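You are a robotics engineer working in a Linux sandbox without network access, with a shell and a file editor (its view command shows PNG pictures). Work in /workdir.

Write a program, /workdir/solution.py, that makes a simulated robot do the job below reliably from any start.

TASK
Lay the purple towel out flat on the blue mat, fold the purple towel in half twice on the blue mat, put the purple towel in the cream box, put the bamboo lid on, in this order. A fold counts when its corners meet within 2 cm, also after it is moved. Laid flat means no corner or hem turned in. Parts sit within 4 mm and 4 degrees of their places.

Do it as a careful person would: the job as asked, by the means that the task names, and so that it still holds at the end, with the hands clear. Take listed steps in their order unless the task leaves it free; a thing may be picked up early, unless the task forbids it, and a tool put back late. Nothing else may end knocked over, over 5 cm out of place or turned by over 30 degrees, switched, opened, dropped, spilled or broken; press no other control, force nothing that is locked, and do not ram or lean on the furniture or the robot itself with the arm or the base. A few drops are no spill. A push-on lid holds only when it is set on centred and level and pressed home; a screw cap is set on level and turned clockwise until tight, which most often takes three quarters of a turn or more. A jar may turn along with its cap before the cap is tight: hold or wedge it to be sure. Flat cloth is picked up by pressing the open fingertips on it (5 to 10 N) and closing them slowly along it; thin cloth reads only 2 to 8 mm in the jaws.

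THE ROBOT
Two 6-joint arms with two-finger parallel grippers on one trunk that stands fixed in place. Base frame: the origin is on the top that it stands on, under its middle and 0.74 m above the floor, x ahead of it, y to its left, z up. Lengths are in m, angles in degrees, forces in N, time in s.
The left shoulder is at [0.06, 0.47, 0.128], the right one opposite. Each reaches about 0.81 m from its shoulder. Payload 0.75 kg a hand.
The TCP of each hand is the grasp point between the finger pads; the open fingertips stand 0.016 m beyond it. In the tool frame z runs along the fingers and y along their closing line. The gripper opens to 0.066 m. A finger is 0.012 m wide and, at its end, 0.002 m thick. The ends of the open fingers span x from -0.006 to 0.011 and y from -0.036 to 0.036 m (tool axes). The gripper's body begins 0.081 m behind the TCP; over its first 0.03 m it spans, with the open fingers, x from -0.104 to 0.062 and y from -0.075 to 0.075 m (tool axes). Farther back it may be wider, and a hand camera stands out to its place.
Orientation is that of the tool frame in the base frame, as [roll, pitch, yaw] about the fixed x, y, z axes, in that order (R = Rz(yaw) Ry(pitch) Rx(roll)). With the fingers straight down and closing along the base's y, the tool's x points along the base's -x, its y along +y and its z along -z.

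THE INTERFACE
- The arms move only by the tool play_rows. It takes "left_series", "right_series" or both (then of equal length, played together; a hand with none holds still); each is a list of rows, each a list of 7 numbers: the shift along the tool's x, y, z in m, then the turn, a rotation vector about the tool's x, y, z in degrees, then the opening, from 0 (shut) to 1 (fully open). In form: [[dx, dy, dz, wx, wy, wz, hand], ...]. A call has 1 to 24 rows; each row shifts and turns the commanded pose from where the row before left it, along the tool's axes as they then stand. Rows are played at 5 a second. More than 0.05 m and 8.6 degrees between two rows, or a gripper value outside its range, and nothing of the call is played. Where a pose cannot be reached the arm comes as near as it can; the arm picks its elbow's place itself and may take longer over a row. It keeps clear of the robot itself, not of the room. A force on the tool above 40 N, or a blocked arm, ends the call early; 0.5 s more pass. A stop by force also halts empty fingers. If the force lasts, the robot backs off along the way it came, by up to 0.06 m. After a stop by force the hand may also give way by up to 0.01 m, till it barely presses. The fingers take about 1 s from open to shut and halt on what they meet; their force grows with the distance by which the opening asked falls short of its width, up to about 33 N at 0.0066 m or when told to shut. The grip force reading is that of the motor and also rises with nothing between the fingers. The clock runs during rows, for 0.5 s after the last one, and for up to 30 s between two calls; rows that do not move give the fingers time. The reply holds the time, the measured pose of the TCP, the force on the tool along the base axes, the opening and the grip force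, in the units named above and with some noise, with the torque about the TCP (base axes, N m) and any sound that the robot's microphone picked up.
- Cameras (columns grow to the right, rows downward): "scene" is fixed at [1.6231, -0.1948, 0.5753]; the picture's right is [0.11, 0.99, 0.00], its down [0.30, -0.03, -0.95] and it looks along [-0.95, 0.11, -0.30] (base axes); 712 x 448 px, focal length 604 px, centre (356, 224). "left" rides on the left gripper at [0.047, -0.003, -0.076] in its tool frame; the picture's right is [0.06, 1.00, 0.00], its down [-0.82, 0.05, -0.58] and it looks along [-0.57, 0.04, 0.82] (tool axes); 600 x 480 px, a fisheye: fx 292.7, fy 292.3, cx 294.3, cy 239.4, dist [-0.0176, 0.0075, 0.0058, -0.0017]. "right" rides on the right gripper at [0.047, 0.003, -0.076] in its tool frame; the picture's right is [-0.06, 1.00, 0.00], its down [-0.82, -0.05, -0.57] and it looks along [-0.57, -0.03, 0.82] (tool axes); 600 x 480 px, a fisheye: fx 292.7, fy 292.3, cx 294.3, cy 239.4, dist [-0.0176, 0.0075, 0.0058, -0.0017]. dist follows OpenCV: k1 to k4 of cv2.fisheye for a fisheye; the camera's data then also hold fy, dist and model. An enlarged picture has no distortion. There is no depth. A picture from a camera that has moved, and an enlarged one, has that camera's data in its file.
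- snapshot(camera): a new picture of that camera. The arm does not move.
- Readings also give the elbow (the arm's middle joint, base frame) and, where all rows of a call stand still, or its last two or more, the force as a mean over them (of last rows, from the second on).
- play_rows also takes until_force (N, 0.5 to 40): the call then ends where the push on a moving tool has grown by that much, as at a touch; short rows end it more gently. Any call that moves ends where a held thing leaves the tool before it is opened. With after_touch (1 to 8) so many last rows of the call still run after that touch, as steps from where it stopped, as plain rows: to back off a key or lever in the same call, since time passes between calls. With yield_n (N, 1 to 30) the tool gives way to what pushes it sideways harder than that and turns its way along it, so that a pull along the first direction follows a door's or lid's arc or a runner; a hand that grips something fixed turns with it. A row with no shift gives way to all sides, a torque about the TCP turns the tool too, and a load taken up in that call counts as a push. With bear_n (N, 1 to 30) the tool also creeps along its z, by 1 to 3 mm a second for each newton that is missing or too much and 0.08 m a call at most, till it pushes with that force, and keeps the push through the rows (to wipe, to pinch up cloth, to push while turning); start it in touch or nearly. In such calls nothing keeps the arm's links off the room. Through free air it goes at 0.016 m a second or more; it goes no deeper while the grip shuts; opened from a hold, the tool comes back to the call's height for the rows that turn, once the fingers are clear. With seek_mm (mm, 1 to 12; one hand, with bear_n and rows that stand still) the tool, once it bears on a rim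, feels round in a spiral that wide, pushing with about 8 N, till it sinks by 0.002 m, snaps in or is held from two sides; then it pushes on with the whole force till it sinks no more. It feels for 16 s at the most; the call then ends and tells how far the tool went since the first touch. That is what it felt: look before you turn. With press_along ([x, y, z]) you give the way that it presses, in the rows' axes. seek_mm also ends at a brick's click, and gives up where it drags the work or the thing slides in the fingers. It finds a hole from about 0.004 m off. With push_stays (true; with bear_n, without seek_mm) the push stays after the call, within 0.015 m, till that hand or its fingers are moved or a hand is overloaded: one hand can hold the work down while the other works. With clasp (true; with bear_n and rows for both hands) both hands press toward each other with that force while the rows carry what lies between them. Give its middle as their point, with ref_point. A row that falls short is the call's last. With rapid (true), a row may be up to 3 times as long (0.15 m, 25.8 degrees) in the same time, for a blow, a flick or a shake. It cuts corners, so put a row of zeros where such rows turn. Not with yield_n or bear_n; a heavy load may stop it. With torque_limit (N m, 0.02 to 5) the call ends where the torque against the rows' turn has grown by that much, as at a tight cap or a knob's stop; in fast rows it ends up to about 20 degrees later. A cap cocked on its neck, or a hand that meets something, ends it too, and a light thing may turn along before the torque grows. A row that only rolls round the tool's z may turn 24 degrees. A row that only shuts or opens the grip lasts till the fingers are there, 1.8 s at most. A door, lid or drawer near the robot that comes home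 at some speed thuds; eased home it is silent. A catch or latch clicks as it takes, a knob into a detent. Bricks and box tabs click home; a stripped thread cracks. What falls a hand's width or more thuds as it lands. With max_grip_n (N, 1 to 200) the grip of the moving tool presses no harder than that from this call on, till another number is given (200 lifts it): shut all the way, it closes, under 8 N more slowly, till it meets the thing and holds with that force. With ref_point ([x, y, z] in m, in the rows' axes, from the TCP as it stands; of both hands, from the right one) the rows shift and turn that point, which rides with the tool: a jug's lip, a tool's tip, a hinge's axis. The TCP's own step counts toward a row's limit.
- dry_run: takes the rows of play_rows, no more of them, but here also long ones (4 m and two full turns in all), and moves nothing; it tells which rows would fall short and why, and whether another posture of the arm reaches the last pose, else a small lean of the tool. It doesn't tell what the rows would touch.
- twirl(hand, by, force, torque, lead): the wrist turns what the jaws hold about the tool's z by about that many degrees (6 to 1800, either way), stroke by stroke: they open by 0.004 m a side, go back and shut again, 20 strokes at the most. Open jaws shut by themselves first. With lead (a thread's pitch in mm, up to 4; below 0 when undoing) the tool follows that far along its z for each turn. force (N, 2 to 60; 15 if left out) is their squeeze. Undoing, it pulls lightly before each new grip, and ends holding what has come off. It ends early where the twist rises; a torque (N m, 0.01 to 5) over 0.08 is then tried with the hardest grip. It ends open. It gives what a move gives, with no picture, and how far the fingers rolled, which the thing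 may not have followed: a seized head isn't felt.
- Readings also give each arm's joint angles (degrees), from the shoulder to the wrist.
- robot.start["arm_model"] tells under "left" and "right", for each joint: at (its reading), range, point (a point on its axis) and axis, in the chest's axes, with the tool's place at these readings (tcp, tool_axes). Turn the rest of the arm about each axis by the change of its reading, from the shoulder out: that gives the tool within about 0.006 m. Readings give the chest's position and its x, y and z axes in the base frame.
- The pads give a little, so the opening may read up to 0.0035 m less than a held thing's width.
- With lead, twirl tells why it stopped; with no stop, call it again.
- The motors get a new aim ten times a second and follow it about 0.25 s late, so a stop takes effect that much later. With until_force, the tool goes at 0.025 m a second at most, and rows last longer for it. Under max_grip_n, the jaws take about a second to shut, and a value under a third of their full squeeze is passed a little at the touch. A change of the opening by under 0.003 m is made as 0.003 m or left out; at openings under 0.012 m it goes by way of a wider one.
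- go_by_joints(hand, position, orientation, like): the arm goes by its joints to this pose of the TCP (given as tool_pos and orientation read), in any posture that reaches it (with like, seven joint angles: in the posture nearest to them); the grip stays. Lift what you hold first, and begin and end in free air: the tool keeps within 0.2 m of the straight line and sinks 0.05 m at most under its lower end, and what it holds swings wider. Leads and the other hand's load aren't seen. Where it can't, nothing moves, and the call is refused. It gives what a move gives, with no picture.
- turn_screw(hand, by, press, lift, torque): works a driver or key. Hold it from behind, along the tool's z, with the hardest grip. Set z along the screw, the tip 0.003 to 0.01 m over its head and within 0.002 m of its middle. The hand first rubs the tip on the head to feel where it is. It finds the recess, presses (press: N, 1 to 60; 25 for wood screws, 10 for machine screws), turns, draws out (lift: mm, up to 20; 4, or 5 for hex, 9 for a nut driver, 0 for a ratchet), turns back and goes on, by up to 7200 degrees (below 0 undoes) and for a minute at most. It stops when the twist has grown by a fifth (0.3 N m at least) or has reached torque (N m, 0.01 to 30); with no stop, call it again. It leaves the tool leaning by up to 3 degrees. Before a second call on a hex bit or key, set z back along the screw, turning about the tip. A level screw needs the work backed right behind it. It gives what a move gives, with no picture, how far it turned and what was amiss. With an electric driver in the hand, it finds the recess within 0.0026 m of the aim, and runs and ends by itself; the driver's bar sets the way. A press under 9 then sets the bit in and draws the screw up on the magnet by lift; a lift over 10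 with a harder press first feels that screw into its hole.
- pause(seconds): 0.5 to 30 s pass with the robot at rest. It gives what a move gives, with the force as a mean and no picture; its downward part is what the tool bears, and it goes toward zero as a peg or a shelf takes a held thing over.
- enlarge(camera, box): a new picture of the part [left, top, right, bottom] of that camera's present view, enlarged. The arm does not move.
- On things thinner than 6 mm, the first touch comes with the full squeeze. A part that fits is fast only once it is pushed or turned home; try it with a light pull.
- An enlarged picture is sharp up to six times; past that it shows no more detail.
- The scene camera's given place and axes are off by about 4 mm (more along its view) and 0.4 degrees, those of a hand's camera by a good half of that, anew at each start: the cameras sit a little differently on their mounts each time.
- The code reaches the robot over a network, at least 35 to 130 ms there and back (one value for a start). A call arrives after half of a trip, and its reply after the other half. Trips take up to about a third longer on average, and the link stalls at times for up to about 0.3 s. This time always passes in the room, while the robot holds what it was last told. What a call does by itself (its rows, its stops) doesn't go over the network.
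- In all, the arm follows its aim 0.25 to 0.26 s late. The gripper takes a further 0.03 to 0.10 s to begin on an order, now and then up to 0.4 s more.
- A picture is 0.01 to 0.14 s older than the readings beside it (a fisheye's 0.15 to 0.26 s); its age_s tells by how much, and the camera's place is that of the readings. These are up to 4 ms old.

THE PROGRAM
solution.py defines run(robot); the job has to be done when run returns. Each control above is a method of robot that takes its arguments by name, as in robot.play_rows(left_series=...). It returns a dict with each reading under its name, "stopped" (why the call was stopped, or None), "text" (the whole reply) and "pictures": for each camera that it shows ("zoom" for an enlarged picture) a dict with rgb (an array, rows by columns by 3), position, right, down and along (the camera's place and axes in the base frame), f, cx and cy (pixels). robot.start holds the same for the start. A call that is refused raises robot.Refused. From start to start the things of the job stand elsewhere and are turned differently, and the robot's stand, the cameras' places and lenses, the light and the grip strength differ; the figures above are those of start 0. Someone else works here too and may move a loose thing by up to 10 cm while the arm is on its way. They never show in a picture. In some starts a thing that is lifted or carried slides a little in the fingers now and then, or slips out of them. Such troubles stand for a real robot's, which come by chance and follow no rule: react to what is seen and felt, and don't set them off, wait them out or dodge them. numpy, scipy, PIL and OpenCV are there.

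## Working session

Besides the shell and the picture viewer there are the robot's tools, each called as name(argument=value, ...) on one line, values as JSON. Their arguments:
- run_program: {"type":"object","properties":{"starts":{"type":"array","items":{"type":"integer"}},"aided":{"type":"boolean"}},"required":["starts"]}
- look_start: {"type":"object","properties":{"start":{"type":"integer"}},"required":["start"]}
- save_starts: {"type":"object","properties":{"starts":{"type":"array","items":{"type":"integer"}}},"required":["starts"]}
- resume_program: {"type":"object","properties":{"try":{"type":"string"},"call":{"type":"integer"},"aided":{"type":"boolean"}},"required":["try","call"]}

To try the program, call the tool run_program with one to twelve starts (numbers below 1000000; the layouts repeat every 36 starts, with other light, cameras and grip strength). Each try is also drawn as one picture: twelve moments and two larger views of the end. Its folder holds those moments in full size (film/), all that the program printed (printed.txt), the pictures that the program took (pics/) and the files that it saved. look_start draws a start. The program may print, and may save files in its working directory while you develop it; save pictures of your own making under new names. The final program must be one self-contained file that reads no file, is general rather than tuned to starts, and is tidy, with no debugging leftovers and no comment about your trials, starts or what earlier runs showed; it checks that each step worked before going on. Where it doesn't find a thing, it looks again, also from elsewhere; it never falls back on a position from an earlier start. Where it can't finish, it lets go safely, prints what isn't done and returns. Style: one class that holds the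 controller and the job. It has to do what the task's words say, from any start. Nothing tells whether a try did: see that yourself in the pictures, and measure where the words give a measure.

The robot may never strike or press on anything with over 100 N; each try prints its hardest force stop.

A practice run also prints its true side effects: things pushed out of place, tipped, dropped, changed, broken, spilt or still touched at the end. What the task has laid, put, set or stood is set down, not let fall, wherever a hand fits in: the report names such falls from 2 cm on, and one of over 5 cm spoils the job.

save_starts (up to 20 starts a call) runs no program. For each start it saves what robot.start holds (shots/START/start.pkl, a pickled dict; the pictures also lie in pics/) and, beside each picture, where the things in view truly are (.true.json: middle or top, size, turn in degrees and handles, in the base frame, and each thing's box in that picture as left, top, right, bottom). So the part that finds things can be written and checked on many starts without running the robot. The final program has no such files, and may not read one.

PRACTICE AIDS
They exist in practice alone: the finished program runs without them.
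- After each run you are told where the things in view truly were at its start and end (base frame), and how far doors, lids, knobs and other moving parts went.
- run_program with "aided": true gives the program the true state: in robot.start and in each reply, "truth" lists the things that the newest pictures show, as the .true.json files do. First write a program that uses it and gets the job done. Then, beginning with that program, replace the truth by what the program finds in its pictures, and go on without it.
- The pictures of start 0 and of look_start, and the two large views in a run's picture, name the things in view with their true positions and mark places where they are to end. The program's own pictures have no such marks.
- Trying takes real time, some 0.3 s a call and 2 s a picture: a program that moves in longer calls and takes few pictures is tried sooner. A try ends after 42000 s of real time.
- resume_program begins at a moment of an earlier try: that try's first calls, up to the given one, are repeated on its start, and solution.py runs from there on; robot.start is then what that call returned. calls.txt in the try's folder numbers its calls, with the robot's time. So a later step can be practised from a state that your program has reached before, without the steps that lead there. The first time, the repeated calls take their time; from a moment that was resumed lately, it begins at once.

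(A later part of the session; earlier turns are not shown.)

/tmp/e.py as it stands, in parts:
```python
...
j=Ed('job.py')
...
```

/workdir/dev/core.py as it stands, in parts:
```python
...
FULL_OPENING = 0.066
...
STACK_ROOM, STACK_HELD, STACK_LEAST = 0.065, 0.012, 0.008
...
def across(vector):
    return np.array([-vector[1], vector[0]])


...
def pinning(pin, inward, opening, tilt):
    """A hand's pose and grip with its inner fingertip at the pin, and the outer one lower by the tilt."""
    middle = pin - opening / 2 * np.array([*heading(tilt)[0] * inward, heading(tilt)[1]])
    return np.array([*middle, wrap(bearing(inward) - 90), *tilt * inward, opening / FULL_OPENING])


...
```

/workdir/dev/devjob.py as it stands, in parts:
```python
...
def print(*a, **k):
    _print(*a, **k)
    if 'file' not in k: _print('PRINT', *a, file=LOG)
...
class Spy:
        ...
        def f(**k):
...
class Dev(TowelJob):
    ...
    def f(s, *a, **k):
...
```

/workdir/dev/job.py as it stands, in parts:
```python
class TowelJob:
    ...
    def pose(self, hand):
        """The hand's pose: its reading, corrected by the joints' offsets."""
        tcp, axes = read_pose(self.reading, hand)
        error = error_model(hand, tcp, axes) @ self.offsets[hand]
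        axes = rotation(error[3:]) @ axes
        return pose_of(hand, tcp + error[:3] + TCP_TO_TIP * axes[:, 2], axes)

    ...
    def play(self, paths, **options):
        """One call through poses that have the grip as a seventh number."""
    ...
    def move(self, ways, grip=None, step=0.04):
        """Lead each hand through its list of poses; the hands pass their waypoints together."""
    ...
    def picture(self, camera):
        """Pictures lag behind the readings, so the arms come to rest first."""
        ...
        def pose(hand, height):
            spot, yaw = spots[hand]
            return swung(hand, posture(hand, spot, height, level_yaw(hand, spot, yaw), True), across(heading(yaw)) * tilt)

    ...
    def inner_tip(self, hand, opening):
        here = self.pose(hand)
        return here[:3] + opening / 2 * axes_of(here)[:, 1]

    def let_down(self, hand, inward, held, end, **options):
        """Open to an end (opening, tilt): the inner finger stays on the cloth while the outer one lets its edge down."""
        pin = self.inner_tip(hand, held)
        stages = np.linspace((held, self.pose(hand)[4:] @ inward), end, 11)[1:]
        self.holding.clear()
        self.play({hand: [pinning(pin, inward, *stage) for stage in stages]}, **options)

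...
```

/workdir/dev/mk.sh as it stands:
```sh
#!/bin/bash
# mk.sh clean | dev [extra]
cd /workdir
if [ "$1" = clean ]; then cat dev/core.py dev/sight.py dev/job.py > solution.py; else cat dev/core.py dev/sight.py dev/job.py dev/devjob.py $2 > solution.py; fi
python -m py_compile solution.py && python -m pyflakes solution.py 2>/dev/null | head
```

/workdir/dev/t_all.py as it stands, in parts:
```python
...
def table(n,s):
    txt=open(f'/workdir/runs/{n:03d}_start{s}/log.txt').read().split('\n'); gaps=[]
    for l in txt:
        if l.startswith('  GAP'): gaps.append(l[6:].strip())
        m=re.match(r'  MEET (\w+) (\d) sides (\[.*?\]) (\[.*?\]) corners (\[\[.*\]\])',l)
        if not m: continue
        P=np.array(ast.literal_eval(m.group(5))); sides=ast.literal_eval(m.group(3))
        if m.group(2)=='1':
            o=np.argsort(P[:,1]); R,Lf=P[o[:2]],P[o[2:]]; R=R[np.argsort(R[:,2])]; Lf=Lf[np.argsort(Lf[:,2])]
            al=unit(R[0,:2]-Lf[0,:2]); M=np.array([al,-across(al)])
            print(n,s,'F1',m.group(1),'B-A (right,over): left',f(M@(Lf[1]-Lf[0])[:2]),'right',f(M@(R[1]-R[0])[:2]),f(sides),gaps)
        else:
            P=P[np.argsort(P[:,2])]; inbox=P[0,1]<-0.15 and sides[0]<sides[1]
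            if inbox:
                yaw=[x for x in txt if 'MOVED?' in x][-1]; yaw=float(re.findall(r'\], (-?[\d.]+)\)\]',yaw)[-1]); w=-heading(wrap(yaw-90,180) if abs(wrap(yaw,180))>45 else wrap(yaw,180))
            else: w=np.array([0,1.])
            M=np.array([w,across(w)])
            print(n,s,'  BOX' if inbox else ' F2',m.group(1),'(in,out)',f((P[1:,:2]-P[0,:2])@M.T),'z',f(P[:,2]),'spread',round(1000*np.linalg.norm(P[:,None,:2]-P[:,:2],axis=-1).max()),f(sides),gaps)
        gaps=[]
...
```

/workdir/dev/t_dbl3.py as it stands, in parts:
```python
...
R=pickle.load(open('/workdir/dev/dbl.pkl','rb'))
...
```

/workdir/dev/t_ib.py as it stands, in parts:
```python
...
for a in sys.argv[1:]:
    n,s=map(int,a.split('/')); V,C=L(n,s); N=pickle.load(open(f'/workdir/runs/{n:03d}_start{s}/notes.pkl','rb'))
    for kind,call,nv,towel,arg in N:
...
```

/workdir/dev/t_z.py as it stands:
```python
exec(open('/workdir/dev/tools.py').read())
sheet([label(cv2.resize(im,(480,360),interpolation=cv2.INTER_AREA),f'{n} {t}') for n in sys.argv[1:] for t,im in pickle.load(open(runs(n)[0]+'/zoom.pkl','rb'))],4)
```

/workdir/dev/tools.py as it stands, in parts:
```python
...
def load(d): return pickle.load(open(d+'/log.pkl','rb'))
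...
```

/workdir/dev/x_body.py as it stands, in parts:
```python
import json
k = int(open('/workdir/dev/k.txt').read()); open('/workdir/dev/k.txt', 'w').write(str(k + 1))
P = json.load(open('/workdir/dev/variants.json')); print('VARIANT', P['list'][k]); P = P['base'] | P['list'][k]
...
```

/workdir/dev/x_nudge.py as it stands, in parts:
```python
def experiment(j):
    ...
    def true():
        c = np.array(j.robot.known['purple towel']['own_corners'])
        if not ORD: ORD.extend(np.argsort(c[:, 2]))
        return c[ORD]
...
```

```bash
cd /workdir/dev; cp job.py job_v9.py; cp sight.py sight_v9.py; cp core.py core_v9.py
cat > x_any.py <<'EOF'

def experiment(j):
    global CAP
    CAP = 3000
    import json
    k = int(open('/workdir/dev/k.txt').read()); open('/workdir/dev/k.txt', 'w').write(str(k + 1))
    plan = json.load(open('/workdir/dev/plan.json'))[k]; print('VARIANT', plan)
    st, args = pickle.load(open('/workdir/runs/' + plan[0] + '.pkl', 'rb')); vars(j).update(st); j.mat_doubt = np.zeros((6, 6))
    for th in j.robot.truth or []: j.robot.known[th['name']] = th
    ORD = []; Z = []; f = lambda a: str((np.asarray(a) * 1000).round().astype(int).tolist()).replace(', ', ' ')
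    def true():
        c = np.array(j.robot.known['purple towel']['own_corners'])
        if not ORD: ORD.extend(np.argsort(c[:, 2]))
        return c[ORD]
    def rep(tag, way, hand='right'):
        c = true(); R = np.array([[way[0], way[1], 0], [-way[1], way[0], 0], [0, 0, 1]]); t = j.robot.known['purple towel']
        print(tag, f"o{j.reading[hand + '_opening']*1000:.1f}", 'tip', f(j.pose(hand)[:3]), 'bottom', f(c[0]), 'rel', f((c[1:] - c[0]) @ R.T), 'top', t['top_z'], 'spread', round(1000 * np.linalg.norm(c[:, None, :2] - c[:, :2], axis=-1).max()))
    def shot(tag, hand='right'):
        Z.append((tag, j.picture(hand).rgb)); pickle.dump(Z, open('zoom.pkl', 'wb'))
    space = globals() | locals()
    exec(open('/workdir/dev/x_funcs.py').read(), space)
    exec(plan[1], space)
EOF
cat > x_funcs.py <<'EOF'
way = args[0] if isinstance(args[0], np.ndarray) else None
def press(force=5):
    j.play({'right': [[*j.pose('right'), STACK_HELD / FULL_OPENING]] * 5}, bear_n=force); rep('down', way)
def opening(o=FULL_OPENING, t=7, **k):
    j.let_down('right', way, STACK_HELD, (o, t), **k); rep('open', way)
def leave(stages, o=FULL_OPENING):
    """stages: (out, side, rise, opening, tilt) of the inner fingertip"""
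    pin = j.inner_tip('right', o)
    j.play({'right': [pinning(pin + [*(-out * way + side * across(way)), rise], way, oo, t) for out, side, rise, oo, t in stages]}); rep('left', way)
def up():
    j.move({'right': [j.pose('right') + [0, 0, 0.06, 0, 0, 0]]}); rep('END', way); shot('end')
EOF
cat > plan.json <<'EOF'
[["065_start44/states/190_release_stack", "rep('start',way); shot('start'); opening(); shot('open'); leave([(0,0,.003,.066,2),(0,0,.01,.066,2)]); up()"],
 ["065_start44/states/190_release_stack", "rep('start',way); press(); opening(bear_n=5); shot('open'); leave([(0,0,.004,.066,7),(0,0,.008,.066,7)]+[(o,0,.008,.066-o,7) for o in (.008,.016,.024,.032,.04,.048)]); up()"],
 ["065_start44/states/190_release_stack", "rep('start',way); press(); opening(.04,14,bear_n=5); shot('open'); leave([(.002,0,.004,.042,14),(.006,0,.012,.046,12),(.012,0,.03,.05,8)],.04); up()"]]
EOF
echo 0 > k.txt; cat t_z.py; ./mk.sh dev dev/x_any.py; sed -n 186,196p ../runs/065_start44/calls.txt | cut -c1-150
```

```text
exec(open('/workdir/dev/tools.py').read())
sheet([label(cv2.resize(im,(480,360),interpolation=cv2.INTER_AREA),f'{n} {t}') for n in sys.argv[1:] for t,im in pickle.load(open(runs(n)[0]+'/zoom.pkl','rb'))],4)
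186 260.7 s snapshot
187 262.4 s play_rows
188 263.5 s pause
189 263.6 s snapshot
190 265.2 s play_rows
191 266.9 s play_rows
192 269.5 s play_rows
193 270.7 s play_rows
194 274.1 s play_rows
195 275.2 s pause
196 275.3 s snapshot
```

resume_program(try="065_start44", call=190, aided=true)

```text
start 44: the program ran to its end; ended at 274 s after 9 calls; force stops 0; side effects: none; picture: runs/067_start44/film.png
truly, at the start (base frame, m): purple towel middle [0.376, 0.457, 0.026], its own corners [[0.361, 0.377, 0.003], [0.481, 0.461, 0.009], [0.275, 0.528, 0.003], [0.383, 0.355, 0.04]], 23% lying open; blue mat top [0.335, 0.105, 0.0], turned 90.0 degrees; cream box top [0.334, -0.226, 0.005], turned 86.0 degrees; cream box middle [0.334, -0.226, 0.028], turned 86.0 degrees; bamboo lid middle [0.292, -0.47, 0.017], turned 94.0 degrees
truly, at the end (base frame, m): purple towel middle [0.333, -0.222, 0.02], its own corners [[0.424, -0.296, 0.013], [0.423, -0.295, 0.019], [0.414, -0.298, 0.026], [0.425, -0.289, 0.008]], 24% lying open; blue mat top [0.335, 0.105, 0.0], turned 90.0 degrees; cream box top [0.34, -0.227, 0.005], turned 86.0 degrees; cream box middle [0.34, -0.227, 0.028], turned 86.0 degrees; bamboo lid middle [0.292, -0.47, 0.017], turned 94.0 degrees; lamp tube board middle [0.195, -0.31, -0.183], turned 90.0 degrees; exhaust screen middle [0.31, -0.31, -0.323], turned 90.0 degrees
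VARIANT ['065_start44/states/190_release_stack', "rep('start',way); shot('start'); opening(); shot('open'); leave([(0,0,.003,.066,2),(0,0,.01,.066,2)]); up()"]
start o11.1 tip [374 -246 31] bottom [383 -284 25] rel [[-2 4 9] [-4 5 17] [11 11 47]] top 0.072 spread 16
open o65.8 tip [396 -251 21] bottom [424 -289 8] rel [[0 7 6] [1 6 12] [9 11 21]] top 0.046 spread 14
left o66.0 tip [396 -252 33] bottom [425 -289 8] rel [[-1 7 5] [1 6 11] [9 11 18]] top 0.046 spread 14
END o66.0 tip [396 -253 91] bottom [425 -289 8] rel [[-1 7 5] [1 6 11] [9 11 18]] top 0.046 spread 14
```

resume_program(try="065_start44", call=190, aided=true)

```text
start 44: the program ran to its end; ended at 276 s after 8 calls; force stops 0; side effects: tw towel is still touched; picture: runs/068_start44/film.png
truly, at the start (base frame, m): purple towel middle [0.376, 0.457, 0.026], its own corners [[0.361, 0.377, 0.003], [0.481, 0.461, 0.009], [0.275, 0.528, 0.003], [0.383, 0.355, 0.04]], 23% lying open; blue mat top [0.335, 0.105, 0.0], turned 90.0 degrees; cream box top [0.334, -0.226, 0.005], turned 86.0 degrees; cream box middle [0.334, -0.226, 0.028], turned 86.0 degrees; bamboo lid middle [0.292, -0.47, 0.017], turned 94.0 degrees
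truly, at the end (base frame, m): purple towel middle [0.363, -0.23, 0.035], its own corners [[0.424, -0.289, 0.071], [0.421, -0.294, 0.092], [0.401, -0.297, 0.098], [0.422, -0.288, 0.066]], 22% lying open; blue mat top [0.335, 0.105, 0.0], turned 90.0 degrees; cream box top [0.35, -0.226, 0.005], turned 87.0 degrees; cream box middle [0.35, -0.226, 0.028], turned 87.0 degrees; bamboo lid middle [0.292, -0.47, 0.017], turned 94.0 degrees; lamp tube board middle [0.195, -0.31, -0.183], turned 90.0 degrees; exhaust screen middle [0.31, -0.31, -0.323], turned 90.0 degrees; exhaust screen middle [0.31, -0.39, -0.323], turned 90.0 degrees; fan motor middle [0.295, -0.225, -0.332], turned 90.0 degrees
VARIANT ['065_start44/states/190_release_stack', "rep('start',way); press(); opening(bear_n=5); shot('open'); leave([(0,0,.004,.066,7),(0,0,.008,.066,7)]+[(o,0,.008,.066-o,7) for o in (.008,.016,.024,.032,.04,.048)]); up()"]
start o11.1 tip [374 -246 31] bottom [383 -284 25] rel [[-2 4 9] [-4 5 17] [11 11 47]] top 0.072 spread 16
down o13.8 tip [373 -245 22] bottom [383 -283 17] rel [[-2 5 9] [-4 4 18] [8 11 43]] top 0.061 spread 14
open o66.0 tip [390 -244 11] bottom [411 -284 8] rel [[-3 5 5] [6 9 15] [38 15 32]] top 0.043 spread 42
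left o16.7 tip [410 -251 20] bottom [423 -286 17] rel [[-2 2 5] [-1 7 26] [16 14 32]] top 0.054 spread 22
END o17.3 tip [410 -252 69] bottom [422 -288 65] rel [[-2 1 6] [0 6 27] [19 14 33]] top 0.103 spread 25
```

resume_program(try="065_start44", call=190, aided=true)

```text
start 44: the program ran to its end; ended at 274 s after 8 calls; force stops 0; side effects: none; picture: runs/069_start44/film.png
truly, at the start (base frame, m): purple towel middle [0.376, 0.457, 0.026], its own corners [[0.361, 0.377, 0.003], [0.481, 0.461, 0.009], [0.275, 0.528, 0.003], [0.383, 0.355, 0.04]], 23% lying open; blue mat top [0.335, 0.105, 0.0], turned 90.0 degrees; cream box top [0.334, -0.226, 0.005], turned 86.0 degrees; cream box middle [0.334, -0.226, 0.028], turned 86.0 degrees; bamboo lid middle [0.292, -0.47, 0.017], turned 94.0 degrees
truly, at the end (base frame, m): purple towel middle [0.323, -0.22, 0.02], its own corners [[0.402, -0.295, 0.016], [0.407, -0.294, 0.02], [0.402, -0.297, 0.033], [0.403, -0.292, 0.01]], 24% lying open; blue mat top [0.335, 0.105, 0.0], turned 90.0 degrees; cream box top [0.334, -0.226, 0.005], turned 86.0 degrees; cream box middle [0.334, -0.226, 0.028], turned 86.0 degrees; bamboo lid middle [0.292, -0.47, 0.017], turned 94.0 degrees; lamp tube board middle [0.195, -0.31, -0.183], turned 90.0 degrees; exhaust screen middle [0.31, -0.31, -0.323], turned 90.0 degrees
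VARIANT ['065_start44/states/190_release_stack', "rep('start',way); press(); opening(.04,14,bear_n=5); shot('open'); leave([(.002,0,.004,.042,14),(.006,0,.012,.046,12),(.012,0,.03,.05,8)],.04); up()"]
start o11.1 tip [374 -246 31] bottom [383 -284 25] rel [[-2 4 9] [-4 5 17] [11 11 47]] top 0.072 spread 16
down o13.8 tip [373 -245 22] bottom [383 -283 17] rel [[-2 5 9] [-4 4 18] [8 11 43]] top 0.061 spread 14
open o38.3 tip [380 -246 11] bottom [392 -288 14] rel [[1 4 10] [-2 5 16] [9 7 31]] top 0.048 spread 11
left o50.4 tip [393 -252 31] bottom [403 -292 10] rel [[0 3 6] [-4 1 10] [0 5 23]] top 0.048 spread 6
END o50.4 tip [393 -252 88] bottom [403 -292 10] rel [[0 3 6] [-4 1 10] [0 5 23]] top 0.048 spread 6
```

```bash
cd /workdir/dev; python t_z.py 67 68 69
```

```text
(no output)
```

View /workdir/view/a.png

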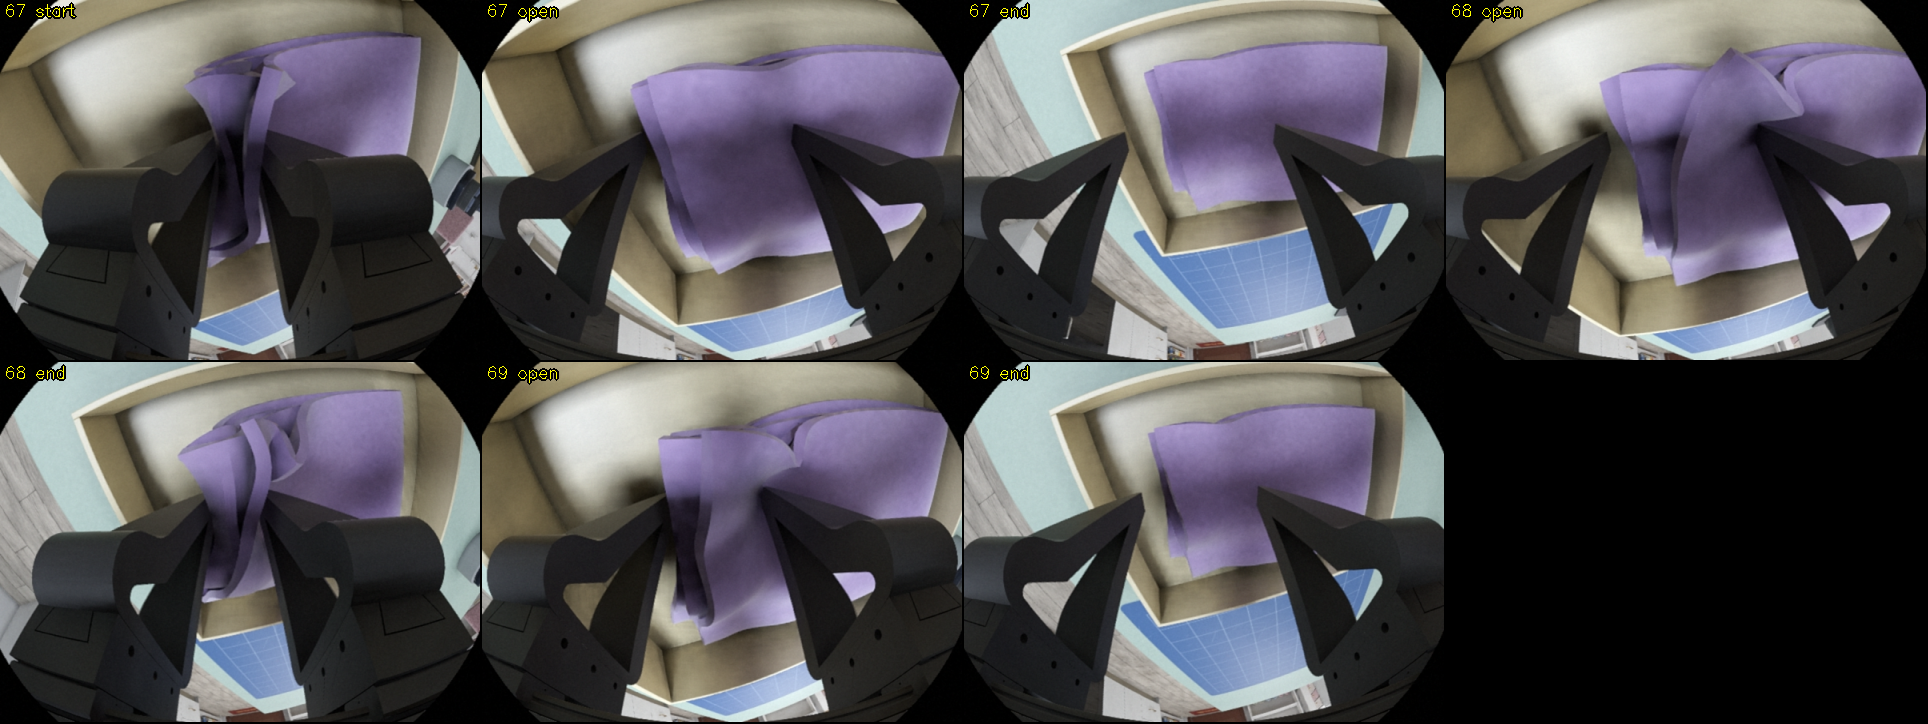

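```bash
cd /workdir/dev; cat > plan.json <<'EOF'
[["065_start44/states/190_release_stack", "rep('start',way); opening(.044,13); shot('open'); leave([(.002,0,.004,.046,13),(.006,0,.012,.05,11),(.012,0,.03,.052,8)],.044); up()"],
 ["065_start46/states/184_release_stack", "rep('start',way); shot('start'); press(); opening(.04,14,bear_n=5); shot('open'); leave([(.002,0,.004,.042,14),(.006,0,.012,.046,12),(.012,0,.03,.05,8)],.04); up()"],
 ["065_start46/states/184_release_stack", "rep('start',way); opening(.044,13); shot('open'); leave([(.002,0,.004,.046,13),(.006,0,.012,.05,11),(.012,0,.03,.052,8)],.044); up()"],
 ["065_start46/states/184_release_stack", "rep('start',way); opening(); shot('open'); leave([(0,0,.003,.066,2),(0,0,.01,.066,2)]); up()"]]
EOF
echo 0 > k.txt
```

```text
(no output)
```

resume_program(try="065_start44", call=190, aided=true)

```text
start 44: the program ran to its end; ended at 273 s after 7 calls; force stops 0; side effects: none; picture: runs/070_start44/film.png
truly, at the start (base frame, m): purple towel middle [0.376, 0.457, 0.026], its own corners [[0.361, 0.377, 0.003], [0.481, 0.461, 0.009], [0.275, 0.528, 0.003], [0.383, 0.355, 0.04]], 23% lying open; blue mat top [0.335, 0.105, 0.0], turned 90.0 degrees; cream box top [0.334, -0.226, 0.005], turned 86.0 degrees; cream box middle [0.334, -0.226, 0.028], turned 86.0 degrees; bamboo lid middle [0.292, -0.47, 0.017], turned 94.0 degrees
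truly, at the end (base frame, m): purple towel middle [0.328, -0.222, 0.02], its own corners [[0.422, -0.295, 0.013], [0.416, -0.296, 0.02], [0.407, -0.299, 0.025], [0.419, -0.289, 0.008]], 25% lying open; blue mat top [0.335, 0.105, 0.0], turned 90.0 degrees; cream box top [0.334, -0.226, 0.005], turned 86.0 degrees; cream box middle [0.334, -0.226, 0.028], turned 86.0 degrees; bamboo lid middle [0.292, -0.47, 0.017], turned 94.0 degrees; lamp tube board middle [0.195, -0.31, -0.183], turned 90.0 degrees
VARIANT ['065_start44/states/190_release_stack', "rep('start',way); opening(.044,13); shot('open'); leave([(.002,0,.004,.046,13),(.006,0,.012,.05,11),(.012,0,.03,.052,8)],.044); up()"]
start o11.1 tip [374 -246 31] bottom [383 -284 25] rel [[-2 4 9] [-4 5 17] [11 11 47]] top 0.072 spread 16
open o44.3 tip [386 -250 20] bottom [406 -293 15] rel [[1 5 9] [0 4 21] [13 8 35]] top 0.051 spread 15
left o52.2 tip [398 -257 49] bottom [419 -289 8] rel [[-4 5 6] [1 7 12] [9 12 17]] top 0.047 spread 16
END o52.2 tip [398 -256 106] bottom [419 -289 8] rel [[-4 5 5] [1 7 12] [9 12 17]] top 0.047 spread 16
```

resume_program(try="065_start46", call=184, aided=true)

```text
start 46: the program ran to its end; ended at 274 s after 10 calls; force stops 0; side effects: none; picture: runs/071_start46/film.png
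truly, at the start (base frame, m): purple towel middle [0.308, 0.438, 0.022], its own corners [[0.32, 0.36, 0.003], [0.419, 0.476, 0.012], [0.198, 0.51, 0.003], [0.344, 0.369, 0.051]], 30% lying open; blue mat top [0.335, 0.105, 0.0], turned 90.0 degrees; cream box top [0.286, -0.207, 0.005], turned 109.0 degrees; cream box middle [0.286, -0.207, 0.028], turned 109.0 degrees; bamboo lid middle [0.303, -0.488, 0.017], turned 92.0 degrees
truly, at the end (base frame, m): purple towel middle [0.289, -0.23, 0.02], its own corners [[0.394, -0.274, 0.013], [0.393, -0.271, 0.019], [0.38, -0.288, 0.029], [0.392, -0.274, 0.008]], 25% lying open; blue mat top [0.335, 0.105, 0.0], turned 90.0 degrees; cream box top [0.291, -0.234, 0.005], turned 107.0 degrees; cream box middle [0.291, -0.234, 0.028], turned 107.0 degrees; bamboo lid middle [0.303, -0.488, 0.017], turned 92.0 degrees; exhaust screen middle [0.31, -0.31, -0.323], turned 90.0 degrees
VARIANT ['065_start46/states/184_release_stack', "rep('start',way); shot('start'); press(); opening(.04,14,bear_n=5); shot('open'); leave([(.002,0,.004,.042,14),(.006,0,.012,.046,12),(.012,0,.03,.05,8)],.04); up()"]
start o12.4 tip [336 -248 31] bottom [357 -274 27] rel [[-3 -5 1] [-4 2 21] [24 11 51]] top 0.078 spread 31
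down o12.5 tip [333 -249 20] bottom [355 -275 16] rel [[-2 -6 1] [-4 2 21] [31 3 53]] top 0.069 spread 35
open o38.6 tip [341 -247 12] bottom [371 -272 10] rel [[-5 -1 5] [-4 2 19] [52 -3 56]] top 0.066 spread 57
left o49.7 tip [355 -243 36] bottom [390 -274 10] rel [[0 -4 33] [1 -1 38] [17 13 37]] top 0.052 spread 24
END o49.7 tip [352 -246 91] bottom [392 -274 8] rel [[-2 0 5] [-1 -3 11] [14 12 20]] top 0.045 spread 21
```

resume_program(try="065_start46", call=184, aided=true)

```text
start 46: the program ran to its end; ended at 269 s after 7 calls; force stops 0; side effects: none; picture: runs/072_start46/film.png
truly, at the start (base frame, m): purple towel middle [0.308, 0.438, 0.022], its own corners [[0.32, 0.36, 0.003], [0.419, 0.476, 0.012], [0.198, 0.51, 0.003], [0.344, 0.369, 0.051]], 30% lying open; blue mat top [0.335, 0.105, 0.0], turned 90.0 degrees; cream box top [0.286, -0.207, 0.005], turned 109.0 degrees; cream box middle [0.286, -0.207, 0.028], turned 109.0 degrees; bamboo lid middle [0.303, -0.488, 0.017], turned 92.0 degrees
truly, at the end (base frame, m): purple towel middle [0.291, -0.231, 0.02], its own corners [[0.395, -0.272, 0.01], [0.395, -0.271, 0.016], [0.384, -0.286, 0.025], [0.386, -0.278, 0.008]], 25% lying open; blue mat top [0.335, 0.105, 0.0], turned 90.0 degrees; cream box top [0.291, -0.234, 0.005], turned 107.0 degrees; cream box middle [0.291, -0.234, 0.028], turned 107.0 degrees; bamboo lid middle [0.303, -0.488, 0.017], turned 92.0 degrees
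VARIANT ['065_start46/states/184_release_stack', "rep('start',way); opening(.044,13); shot('open'); leave([(.002,0,.004,.046,13),(.006,0,.012,.05,11),(.012,0,.03,.052,8)],.044); up()"]
start o12.4 tip [336 -248 31] bottom [357 -274 27] rel [[-3 -5 1] [-4 2 21] [24 11 51]] top 0.078 spread 31
open o44.8 tip [349 -248 19] bottom [380 -276 10] rel [[-6 -3 4] [-6 -1 26] [5 9 36]] top 0.055 spread 17
left o53.2 tip [363 -249 46] bottom [386 -278 8] rel [[-10 -5 2] [-10 -6 8] [3 8 17]] top 0.045 spread 19
END o53.2 tip [364 -248 108] bottom [386 -278 8] rel [[-10 -5 2] [-10 -6 8] [3 8 17]] top 0.045 spread 19
```

resume_program(try="065_start46", call=184, aided=true)

```text
start 46: the program ran to its end; ended at 268 s after 7 calls; force stops 0; side effects: none; picture: runs/073_start46/film.png
truly, at the start (base frame, m): purple towel middle [0.308, 0.438, 0.022], its own corners [[0.32, 0.36, 0.003], [0.419, 0.476, 0.012], [0.198, 0.51, 0.003], [0.344, 0.369, 0.051]], 30% lying open; blue mat top [0.335, 0.105, 0.0], turned 90.0 degrees; cream box top [0.286, -0.207, 0.005], turned 109.0 degrees; cream box middle [0.286, -0.207, 0.028], turned 109.0 degrees; bamboo lid middle [0.303, -0.488, 0.017], turned 92.0 degrees
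truly, at the end (base frame, m): purple towel middle [0.292, -0.23, 0.02], its own corners [[0.395, -0.275, 0.009], [0.395, -0.272, 0.016], [0.383, -0.287, 0.025], [0.386, -0.28, 0.008]], 25% lying open; blue mat top [0.335, 0.105, 0.0], turned 90.0 degrees; cream box top [0.295, -0.232, 0.005], turned 107.0 degrees; cream box middle [0.295, -0.232, 0.028], turned 107.0 degrees; bamboo lid middle [0.303, -0.488, 0.017], turned 92.0 degrees; exhaust screen middle [0.31, -0.31, -0.323], turned 90.0 degrees
VARIANT ['065_start46/states/184_release_stack', "rep('start',way); opening(); shot('open'); leave([(0,0,.003,.066,2),(0,0,.01,.066,2)]); up()"]
start o12.4 tip [336 -248 31] bottom [357 -274 27] rel [[-3 -5 1] [-4 2 21] [24 11 51]] top 0.078 spread 31
open o66.0 tip [359 -246 20] bottom [382 -281 9] rel [[-9 -3 1] [-9 -5 8] [5 6 20]] top 0.046 spread 18
left o66.0 tip [362 -246 34] bottom [386 -280 8] rel [[-10 -4 1] [-10 -7 8] [4 7 17]] top 0.045 spread 19
END o66.0 tip [358 -249 89] bottom [386 -280 8] rel [[-10 -4 1] [-10 -7 8] [4 7 17]] top 0.045 spread 19
```

```bash
cd /workdir/dev; python t_z.py 70 71 72 73
```

```text
(no output)
```

View /workdir/view/a.png

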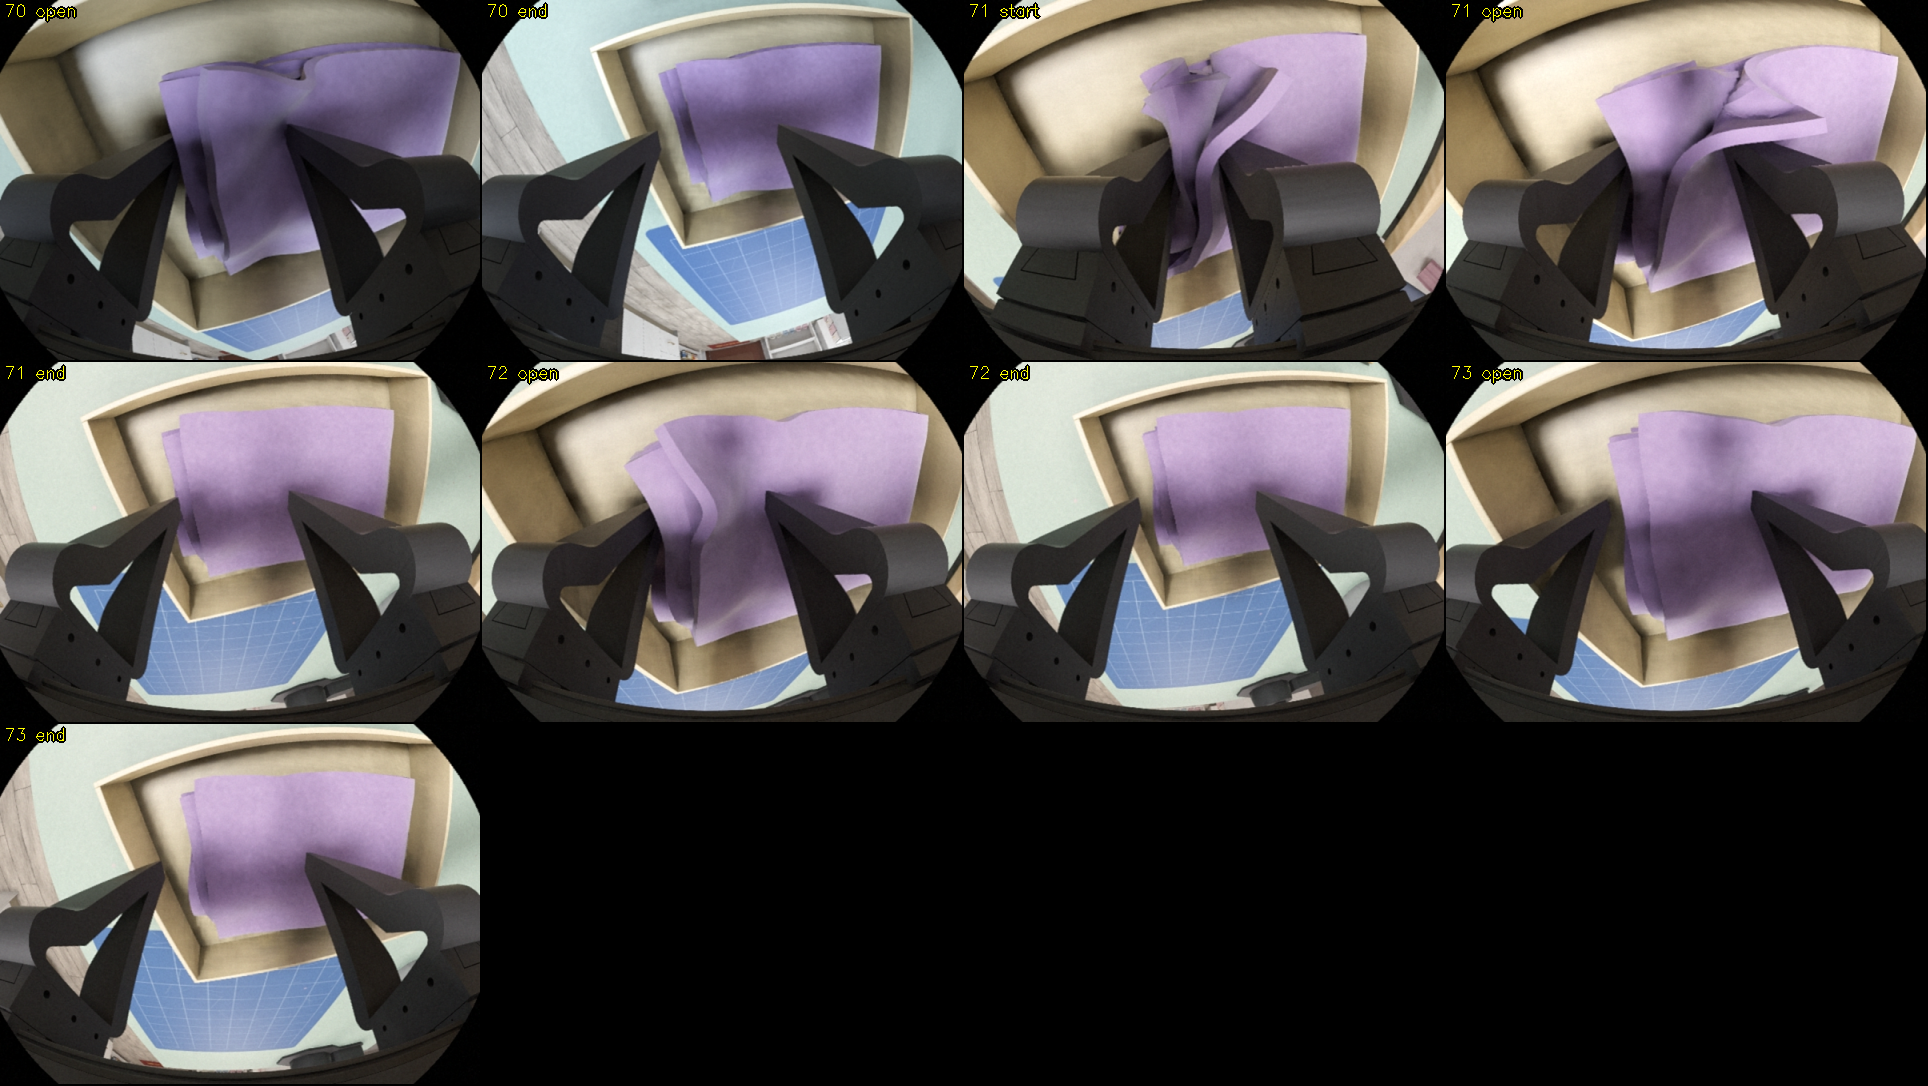

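```bash
cd /workdir/dev; sed -i "s/yaw=\[x for x in txt if 'MOVED?' in x\]\[-1\]/yaw=[x for x in txt if 'MOVED?' in x and '(' in x][-1]/" t_all.py; python t_all.py 065; python t_fold.py 065 fold_along 44 45 46 47 | cut -c1-170
```

```text
65 44 F1 True B-A (right,over): left [14 -1] right [8 -3] [397 140 387 134] ['[2.3, 13.8] 14.0', '[-6.0, -3.3] 6.9']
65 44  F2 True (in,out) [[-5 0] [0 -1] [7 -1]] z [4 10 15 21] spread 12 [189 141 182 144] ['[-3.1, 12.1] 12.5']
-- 65 44 fold_along 142
143 l[278, 306, 64] o46.0 r[282, -366, 235] o45.9 [[217 -82 17] [223 310 10] [222 324 5] [214 -74 5]]
146 l[276, 310, 24] o46.0 [[217 -82 17] [223 310 10] [222 324 5] [214 -74 5]]
147 l[277, 313, 9] o46.0 [[217 -82 17] [223 310 10] [222 324 5] [214 -74 5]]
148 l[279, 310, 5] o4.7 [[215 -69 17] [229 322 18] [229 330 17] [211 -63 5]]
149 l[270, 318, 41] o4.3 [[218 -62 17] [217 320 54] [216 326 52] [214 -57 5]]
150 l[278, 327, 44] o4.2 [[215 -51 17] [224 330 56] [224 335 54] [212 -46 5]]
151 l[278, 125, 125] o4.2 [[215 -50 17] [222 124 137] [223 130 136] [211 -45 5]]
154 l[274, -8, 51] o4.2 [[214 -50 17] [220 -15 65] [220 -9 65] [211 -45 5]]
155 l[271, -16, 31] o4.2 [[213 -50 15] [219 -29 44] [219 -23 46] [211 -45 5]]
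156 l[269, -15, 27] o4.2 [[214 -50 15] [219 -30 41] [219 -25 44] [212 -45 5]]
157 l[265, -30, 18] o39.8 [[210 -50 11] [210 -46 16] [212 -39 22] [209 -45 5]]
158 l[268, -41, 65] o39.7 [[209 -50 10] [210 -45 15] [210 -38 21] [209 -45 4]]
-- 65 44 fold_along 345
346 l[288, 297, 66] o46.0 r[280, -367, 232] o45.8 [[236 318 3] [219 -80 3] [223 -95 9] [233 302 13]]
349 l[289, 302, 24] o46.0 [[236 318 3] [219 -80 3] [223 -95 9] [233 302 13]]
350 l[288, 304, 8] o46.0 [[236 318 3] [219 -80 3] [223 -95 9] [233 302 13]]
351 l[290, 299, 4] o5.9 [[254 324 6] [217 -66 3] [220 -81 9] [243 312 24]]
352 l[281, 305, 40] o5.2 [[244 327 37] [217 -62 3] [220 -75 9] [233 304 64]]
353 l[290, 327, 40] o5.1 [[253 348 40] [212 -38 3] [215 -50 9] [241 326 61]]
354 l[295, 130, 126] o5.1 [[263 158 129] [211 -37 3] [215 -50 9] [243 126 144]]
357 l[272, -10, 54] o5.1 [[238 15 61] [211 -37 3] [215 -50 9] [221 -14 71]]
358 l[274, -21, 31] o5.1 [[239 0 44] [211 -37 3] [215 -50 9] [223 -29 48]]
359 l[271, -19, 27] o5.1 [[239 2 44] [211 -37 3] [214 -49 9] [221 -27 44]]
360 l[269, -15, 20] o5.1 [[243 5 42] [211 -35 3] [216 -47 15] [222 -28 40]]
361 l[264, -31, 19] o39.9 [[237 6 36] [208 -34 3] [211 -46 10] [212 -43 21]]
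362 l[267, -41, 68] o39.8 [[229 -23 44] [208 -34 3] [211 -46 8] [211 -44 16]]
-- 65 45 fold_along 141
142 l[287, 327, 64] o45.9 r[275, -354, 235] o45.6 [[239 -67 16] [232 329 19] [233 342 8] [235 -56 4]]
145 l[285, 331, 24] o45.9 [[239 -67 16] [232 329 19] [233 342 8] [235 -56 4]]
146 l[286, 332, 9] o45.9 [[239 -67 16] [232 329 19] [233 342 8] [235 -56 4]]
147 l[287, 328, 4] o7.8 [[235 -51 16] [242 337 32] [252 349 19] [232 -41 4]]
148 l[279, 338, 41] o4.5 [[233 -36 17] [232 331 69] [238 351 55] [230 -29 3]]
149 l[286, 354, 41] o4.5 [[227 -18 17] [239 347 68] [246 366 55] [224 -11 3]]
150 l[295, 152, 127] o4.5 [[227 -18 16] [248 141 150] [255 160 142] [224 -11 3]]
153 l[283, 29, 53] o4.5 [[227 -18 16] [237 15 77] [244 35 70] [224 -11 3]]
154 l[283, 19, 29] o4.5 [[226 -18 16] [237 4 52] [245 25 47] [224 -11 4]]
155 l[282, 18, 27] o4.5 [[226 -18 15] [236 3 51] [244 25 46] [224 -11 4]]
156 l[282, 19, 24] o4.5 [[226 -17 15] [237 3 48] [244 26 43] [224 -10 4]]
157 l[280, 3, 18] o40.5 [[223 -15 9] [228 -15 17] [239 -2 28] [222 -8 3]]
158 l[280, -7, 63] o40.5 [[223 -15 9] [226 -15 16] [235 -2 26] [222 -8 3]]
-- 65 46 fold_along 129
130 l[268, 297, 61] o45.8 r[282, -358, 230] o46.0 [[218 -95 18] [214 297 16] [213 315 3] [214 -83 6]]
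133 l[269, 301, 27] o45.8 [[218 -95 18] [214 297 16] [213 315 3] [214 -83 6]]
134 l[269, 301, 22] o45.8 [[218 -95 18] [214 297 16] [213 315 3] [214 -83 6]]
135 l[269, 301, 10] o45.8 [[218 -95 18] [214 297 16] [213 315 3] [214 -83 6]]
136 l[268, 295, 4] o7.0 [[216 -82 18] [232 286 39] [223 294 30] [212 -71 6]]
137 l[261, 304, 40] o4.6 [[214 -67 16] [219 296 71] [214 301 64] [210 -60 6]]
138 l[272, 328, 42] o4.6 [[205 -40 16] [229 319 70] [224 325 64] [203 -34 6]]
139 l[275, 126, 123] o4.6 [[205 -40 16] [232 114 148] [227 122 143] [202 -33 6]]
142 l[261, 2, 52] o4.6 [[205 -40 17] [217 -10 79] [214 0 77] [202 -33 6]]
143 l[263, -7, 30] o4.6 [[205 -40 17] [220 -22 56] [216 -12 57] [202 -33 6]]
144 l[261, -4, 25] o4.6 [[205 -40 14] [219 -20 51] [215 -11 52] [203 -33 6]]
145 l[258, -19, 20] o39.7 [[203 -40 10] [206 -40 15] [201 -26 20] [201 -33 4]]
146 l[262, -32, 72] o39.6 [[203 -39 10] [206 -39 15] [201 -26 20] [201 -33 4]]
-- 65 46 fold_along 379
380 l[276, 301, 60] o45.8 r[277, -356, 231] o46.0 [[199 -75 10] [222 320 3] [220 306 19] [200 -88 19]]
383 l[281, 305, 24] o45.8 [[199 -75 10] [222 320 3] [220 306 19] [200 -88 19]]
384 l[280, 305, 8] o45.8 [[199 -75 10] [222 320 3] [221 306 19] [200 -88 19]]
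385 l[281, 301, 5] o8.0 [[198 -59 10] [243 332 3] [226 319 24] [199 -72 19]]
386 l[275, 309, 42] o5.3 [[200 -50 11] [240 336 33] [220 319 62] [202 -61 19]]
387 l[282, 326, 44] o5.2 [[197 -30 11] [249 355 34] [225 337 59] [199 -41 19]]
388 l[266, 128, 121] o5.0 [[197 -29 11] [234 156 135] [207 112 135] [199 -41 19]]
391 l[261, -1, 52] o5.0 [[197 -29 11] [228 23 72] [200 -16 64] [199 -41 19]]
392 l[259, -8, 30] o5.0 [[197 -29 10] [227 14 53] [200 -27 41] [199 -40 18]]
393 l[257, -8, 25] o5.0 [[196 -29 8] [225 14 49] [200 -31 36] [198 -40 17]]
394 l[250, -25, 20] o40.6 [[192 -30 3] [197 -35 33] [195 -41 16] [192 -41 10]]
395 l[252, -36, 67] o40.4 [[192 -30 3] [194 -37 25] [193 -40 16] [192 -41 10]]
-- 65 47 fold_along 118
119 l[293, 254, 64] o45.9 r[277, -358, 237] o45.9 [[219 -132 20] [241 263 17] [241 276 3] [216 -121 8]]
122 l[293, 260, 23] o45.9 [[219 -132 20] [241 263 17] [241 276 3] [216 -121 8]]
123 l[294, 260, 8] o45.9 [[219 -132 20] [241 263 17] [241 276 3] [216 -121 8]]
124 l[295, 256, 4] o7.6 [[217 -118 20] [250 268 28] [250 264 14] [213 -107 8]]
125 l[287, 267, 39] o5.6 [[217 -108 19] [240 266 65] [242 279 43] [213 -100 8]]
126 l[300, 289, 43] o5.6 [[209 -81 18] [253 289 66] [256 302 47] [207 -73 8]]
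127 l[291, 90, 123] o5.6 [[209 -80 19] [244 84 142] [250 106 129] [207 -72 8]]
130 l[270, -39, 55] o5.6 [[209 -80 19] [223 -42 76] [230 -28 68] [207 -72 8]]
131 l[268, -49, 29] o5.6 [[207 -79 15] [221 -57 49] [229 -41 44] [207 -72 8]]
132 l[267, -47, 25] o5.6 [[207 -78 14] [221 -57 44] [227 -39 41] [206 -70 8]]
133 l[260, -63, 17] o40.6 [[204 -77 14] [213 -76 19] [221 -65 25] [204 -70 7]]
134 l[261, -76, 75] o40.3 [[203 -76 13] [212 -76 18] [219 -64 24] [203 -69 7]]Traceback (most recent call last):
  File "/workdir/dev/t_all.py", line 24, in <module>
    for d in runs(n): table(int(n),int(d.split('start')[1]))
                      ~~~~~^^^^^^^^^^^^^^^^^^^^^^^^^^^^^^^^^
  File "/workdir/dev/t_all.py", line 18, in table
    yaw=[x for x in txt if 'MOVED?' in x and '(' in x][-1]; yaw=float(re.findall(r'\], (-?[\d.]+)\)\]',yaw)[-1]); w=-heading(wrap(yaw-90,180) if abs(wrap(yaw,180))>45 else wrap(yaw,180))
                                                                      ~~~~~~~~~~~~~~~~~~~~~~~~~~~~~~~~~~~~~^^^^
IndexError: list index out of range
```

```bash
cd /workdir/dev; grep -n "FOLD_INSET" core_v*.py | cut -c1-150; grep -n -A22 "def fold_along" job_v4.py | cut -c1-170; grep -n -A24 "def fold_along" job_v6.py | cut -c1-170;  for r in 040 041 042 043 044 045 046 047 048 049 050 051 052; do echo $r $(ls -d ../runs/${r}_* | wc -l) $(head -c 300 $(ls -d ../runs/${r}_* | head -1)/printed.txt | tr '\n' ' '); done
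```

```text
core_v7.py:32:FOLD_INSET, STACK_INSET = 0.05, 0.06
core_v8.py:32:FOLD_INSET, STACK_INSET = 0.05, 0.06
core_v9.py:32:FOLD_INSET, STACK_INSET, STACK_SKEW = 0.05, 0.035, 9
483:    def fold_along(self, towel):
484-        """Fold the left end onto the right one, having drawn the towel clear of the box if need be."""
485-        near_right, near_left, far_left, far_right = quad_of(towel)[0]
486-        along = unit(near_right + far_right - near_left - far_left)
487-        outward, yaw = across(along), bearing(across(along))
488-        start = near_left + STACK_INSET * unit(far_left - near_left) + EDGE_BITE * along
489-        room = -depth_in(self.box, near_right + np.outer([0.03, 0.09], outward)).max()
490-        draw = np.clip(0.045 - room, 0, 0.06)
491-        self.pinch(towel, {"left": (start, yaw)}, EDGE_GRIP, 2, -6)
492-        corner = near_right - (0.018 + draw) * along
493-        if draw > 0:
494-            start = start - draw * along
495-            self.move({"left": [posture("left", start, 0.04, yaw)]})
496-        goal = corner + STACK_INSET * outward - 0.037 * along
497-        self.move({"left": [posture("left", start + share * (goal - start), height, yaw)
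498-                            for share, height in ((0.12, 0.06), (0.3, 0.11), (0.62, 0.12))]})
499-        goal += corner_near(self.look("left"), corner, 2 * LAYER) - corner
500-        self.move({"left": [posture("left", goal - back * along, height, yaw) for back, height in ((0.06, 0.08), (0.02, 0.045))]})
501-        self.settle({"left": posture("left", goal, 0.028, yaw)})
502-        self.release(["left"], 0.4, (*0.015 * along, 0.047))
503-
504-    def put_in_box(self, towel):
505-        """Lift the folded towel by its open end and lay it in the box, the closed end first."""
487:    def fold_along(self, towel):
488-        """Fold the left end onto the right one, having drawn the towel clear of the box if need be."""
489-        near_right, near_left, far_left, far_right = quad_of(towel)[0]
490-        along = unit(near_right + far_right - near_left - far_left)
491-        outward, yaw = across(along), bearing(across(along))
492-        start = near_left + STACK_INSET * unit(far_left - near_left) + EDGE_BITE * along
493-        room = -depth_in(self.box, near_right + np.outer([0.03, 0.09], outward)).max()
494-        draw = np.clip(STACK_ROOM - room, 0, 0.08)
495-        self.pinch(towel, {"left": (start, yaw)}, EDGE_GRIP, 2, -6)
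496-        corner = near_right - (0.018 + draw) * along
497-        if draw > 0:
498-            start = start - draw * along
499-            self.move({"left": [posture("left", start, 0.04, yaw)]})
500-        goal = corner + STACK_INSET * outward - 0.037 * along
501-        self.move({"left": [posture("left", start + share * (goal - start), height, yaw)
502-                            for share, height in ((0.12, 0.06), (0.3, 0.11), (0.62, 0.12))]})
503-        goal += corner_near(self.look("left"), corner, 2 * LAYER) - corner
504-        self.move({"left": [posture("left", goal - back * along, height, yaw) for back, height in ((0.06, 0.08), (0.02, 0.045))]})
505-        self.settle({"left": posture("left", goal, 0.028, yaw)})
506-        self.release(["left"], 0.4, (*0.015 * along, 0.047))
507-
508-    def inner_tip(self, opening):
509-        here = self.pose("right")
510-        return here[:3] + opening / 2 * axes_of(here)[:, 1]
511-
040 1 Traceback (most recent call last): File "solution.py", line 1356, in run try: experiment(j) ~~~~~~~~~~^^^ File "solution.py", line 1369, in experiment try: j.put_in_box(a[0]) ~~~~~~~~~~~~^^^^^^ File "solution.py", line 1330, in f os.makedirs('states', exist_ok=Tru
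041 1
042 1
043 1
044 1
045 1
046 4 Trying again: the fingers did not catch all layers. Trying again: the towel is not where it was. Trying again: the towel did not hang by a corner. Trying again: the towel did not hang by a corner. Traceback (most recent call last): File "solution.py", line 1305, in picture v = super().picture(
047 1 down tip [275.0, 6.0, 26.0] o0.0047 F[1.0, -1.3, 1.9] bottom [206.0, -42.0, 10.0] rel [[5, -4, 8], [8, 34, 41], [15, 40, 44]] pressed tip [276.0, 4.0, 24.0] o0.0047 F[1.6, -2.6, 2.3] bottom [206.0, -43.0, 10.0] rel [[5, -4, 8], [9, 33, 40], [16, 40, 43]] open tip [272.0, -13.0, 16.0] o0.0398 F[2.8,
048 1 down tip [275.0, 10.0, 26.0] o0.0047 F[-2.9, 10.7, 0.3] bottom [204.0, -35.0, 10.0] rel [[5, -4, 9], [10, 32, 42], [17, 38, 44]] open tip [273.0, -13.0, 20.0] o0.0395 F[4.4, -9.8, -1.0] bottom [201.0, -39.0, 10.0] rel [[3, -3, 5], [3, 16, 9], [7, 25, 13]] end tip [276.0, -24.0, 69.0] o0.0395 F[-0.2,
049 1 at 0.04 0.1 tip [273.0, 32.0, 86.0] o0.0047 F[0.5, -0.1, -4.4] bottom [203.0, -32.0, 10.0] rel [[6, -4, 9], [9, 64, 103], [15, 68, 102]] at 0.015 0.075 tip [280.0, 11.0, 87.0] o0.0047 F[-4.2, 10.2, -2.0] bottom [203.0, -32.0, 10.0] rel [[6, -4, 9], [15, 39, 103], [21, 44, 103]] at 0.004 0.05 tip [27
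050 1 at 0.02 0.045 tip [276.0, 15.0, 45.0] o0.0047 F[-3.2, 10.9, -0.8] bottom [203.0, -32.0, 10.0] rel [[6, -4, 9], [12, 40, 61], [18, 45, 61]] down tip [274.0, -6.0, 25.0] o0.0047 F[-3.3, 10.5, -0.1] bottom [202.0, -36.0, 10.0] rel [[5, -4, 9], [12, 16, 41], [18, 23, 44]] open tip [271.0, -27.0, 21.0] o
051 4 The job is done.
052 1
```

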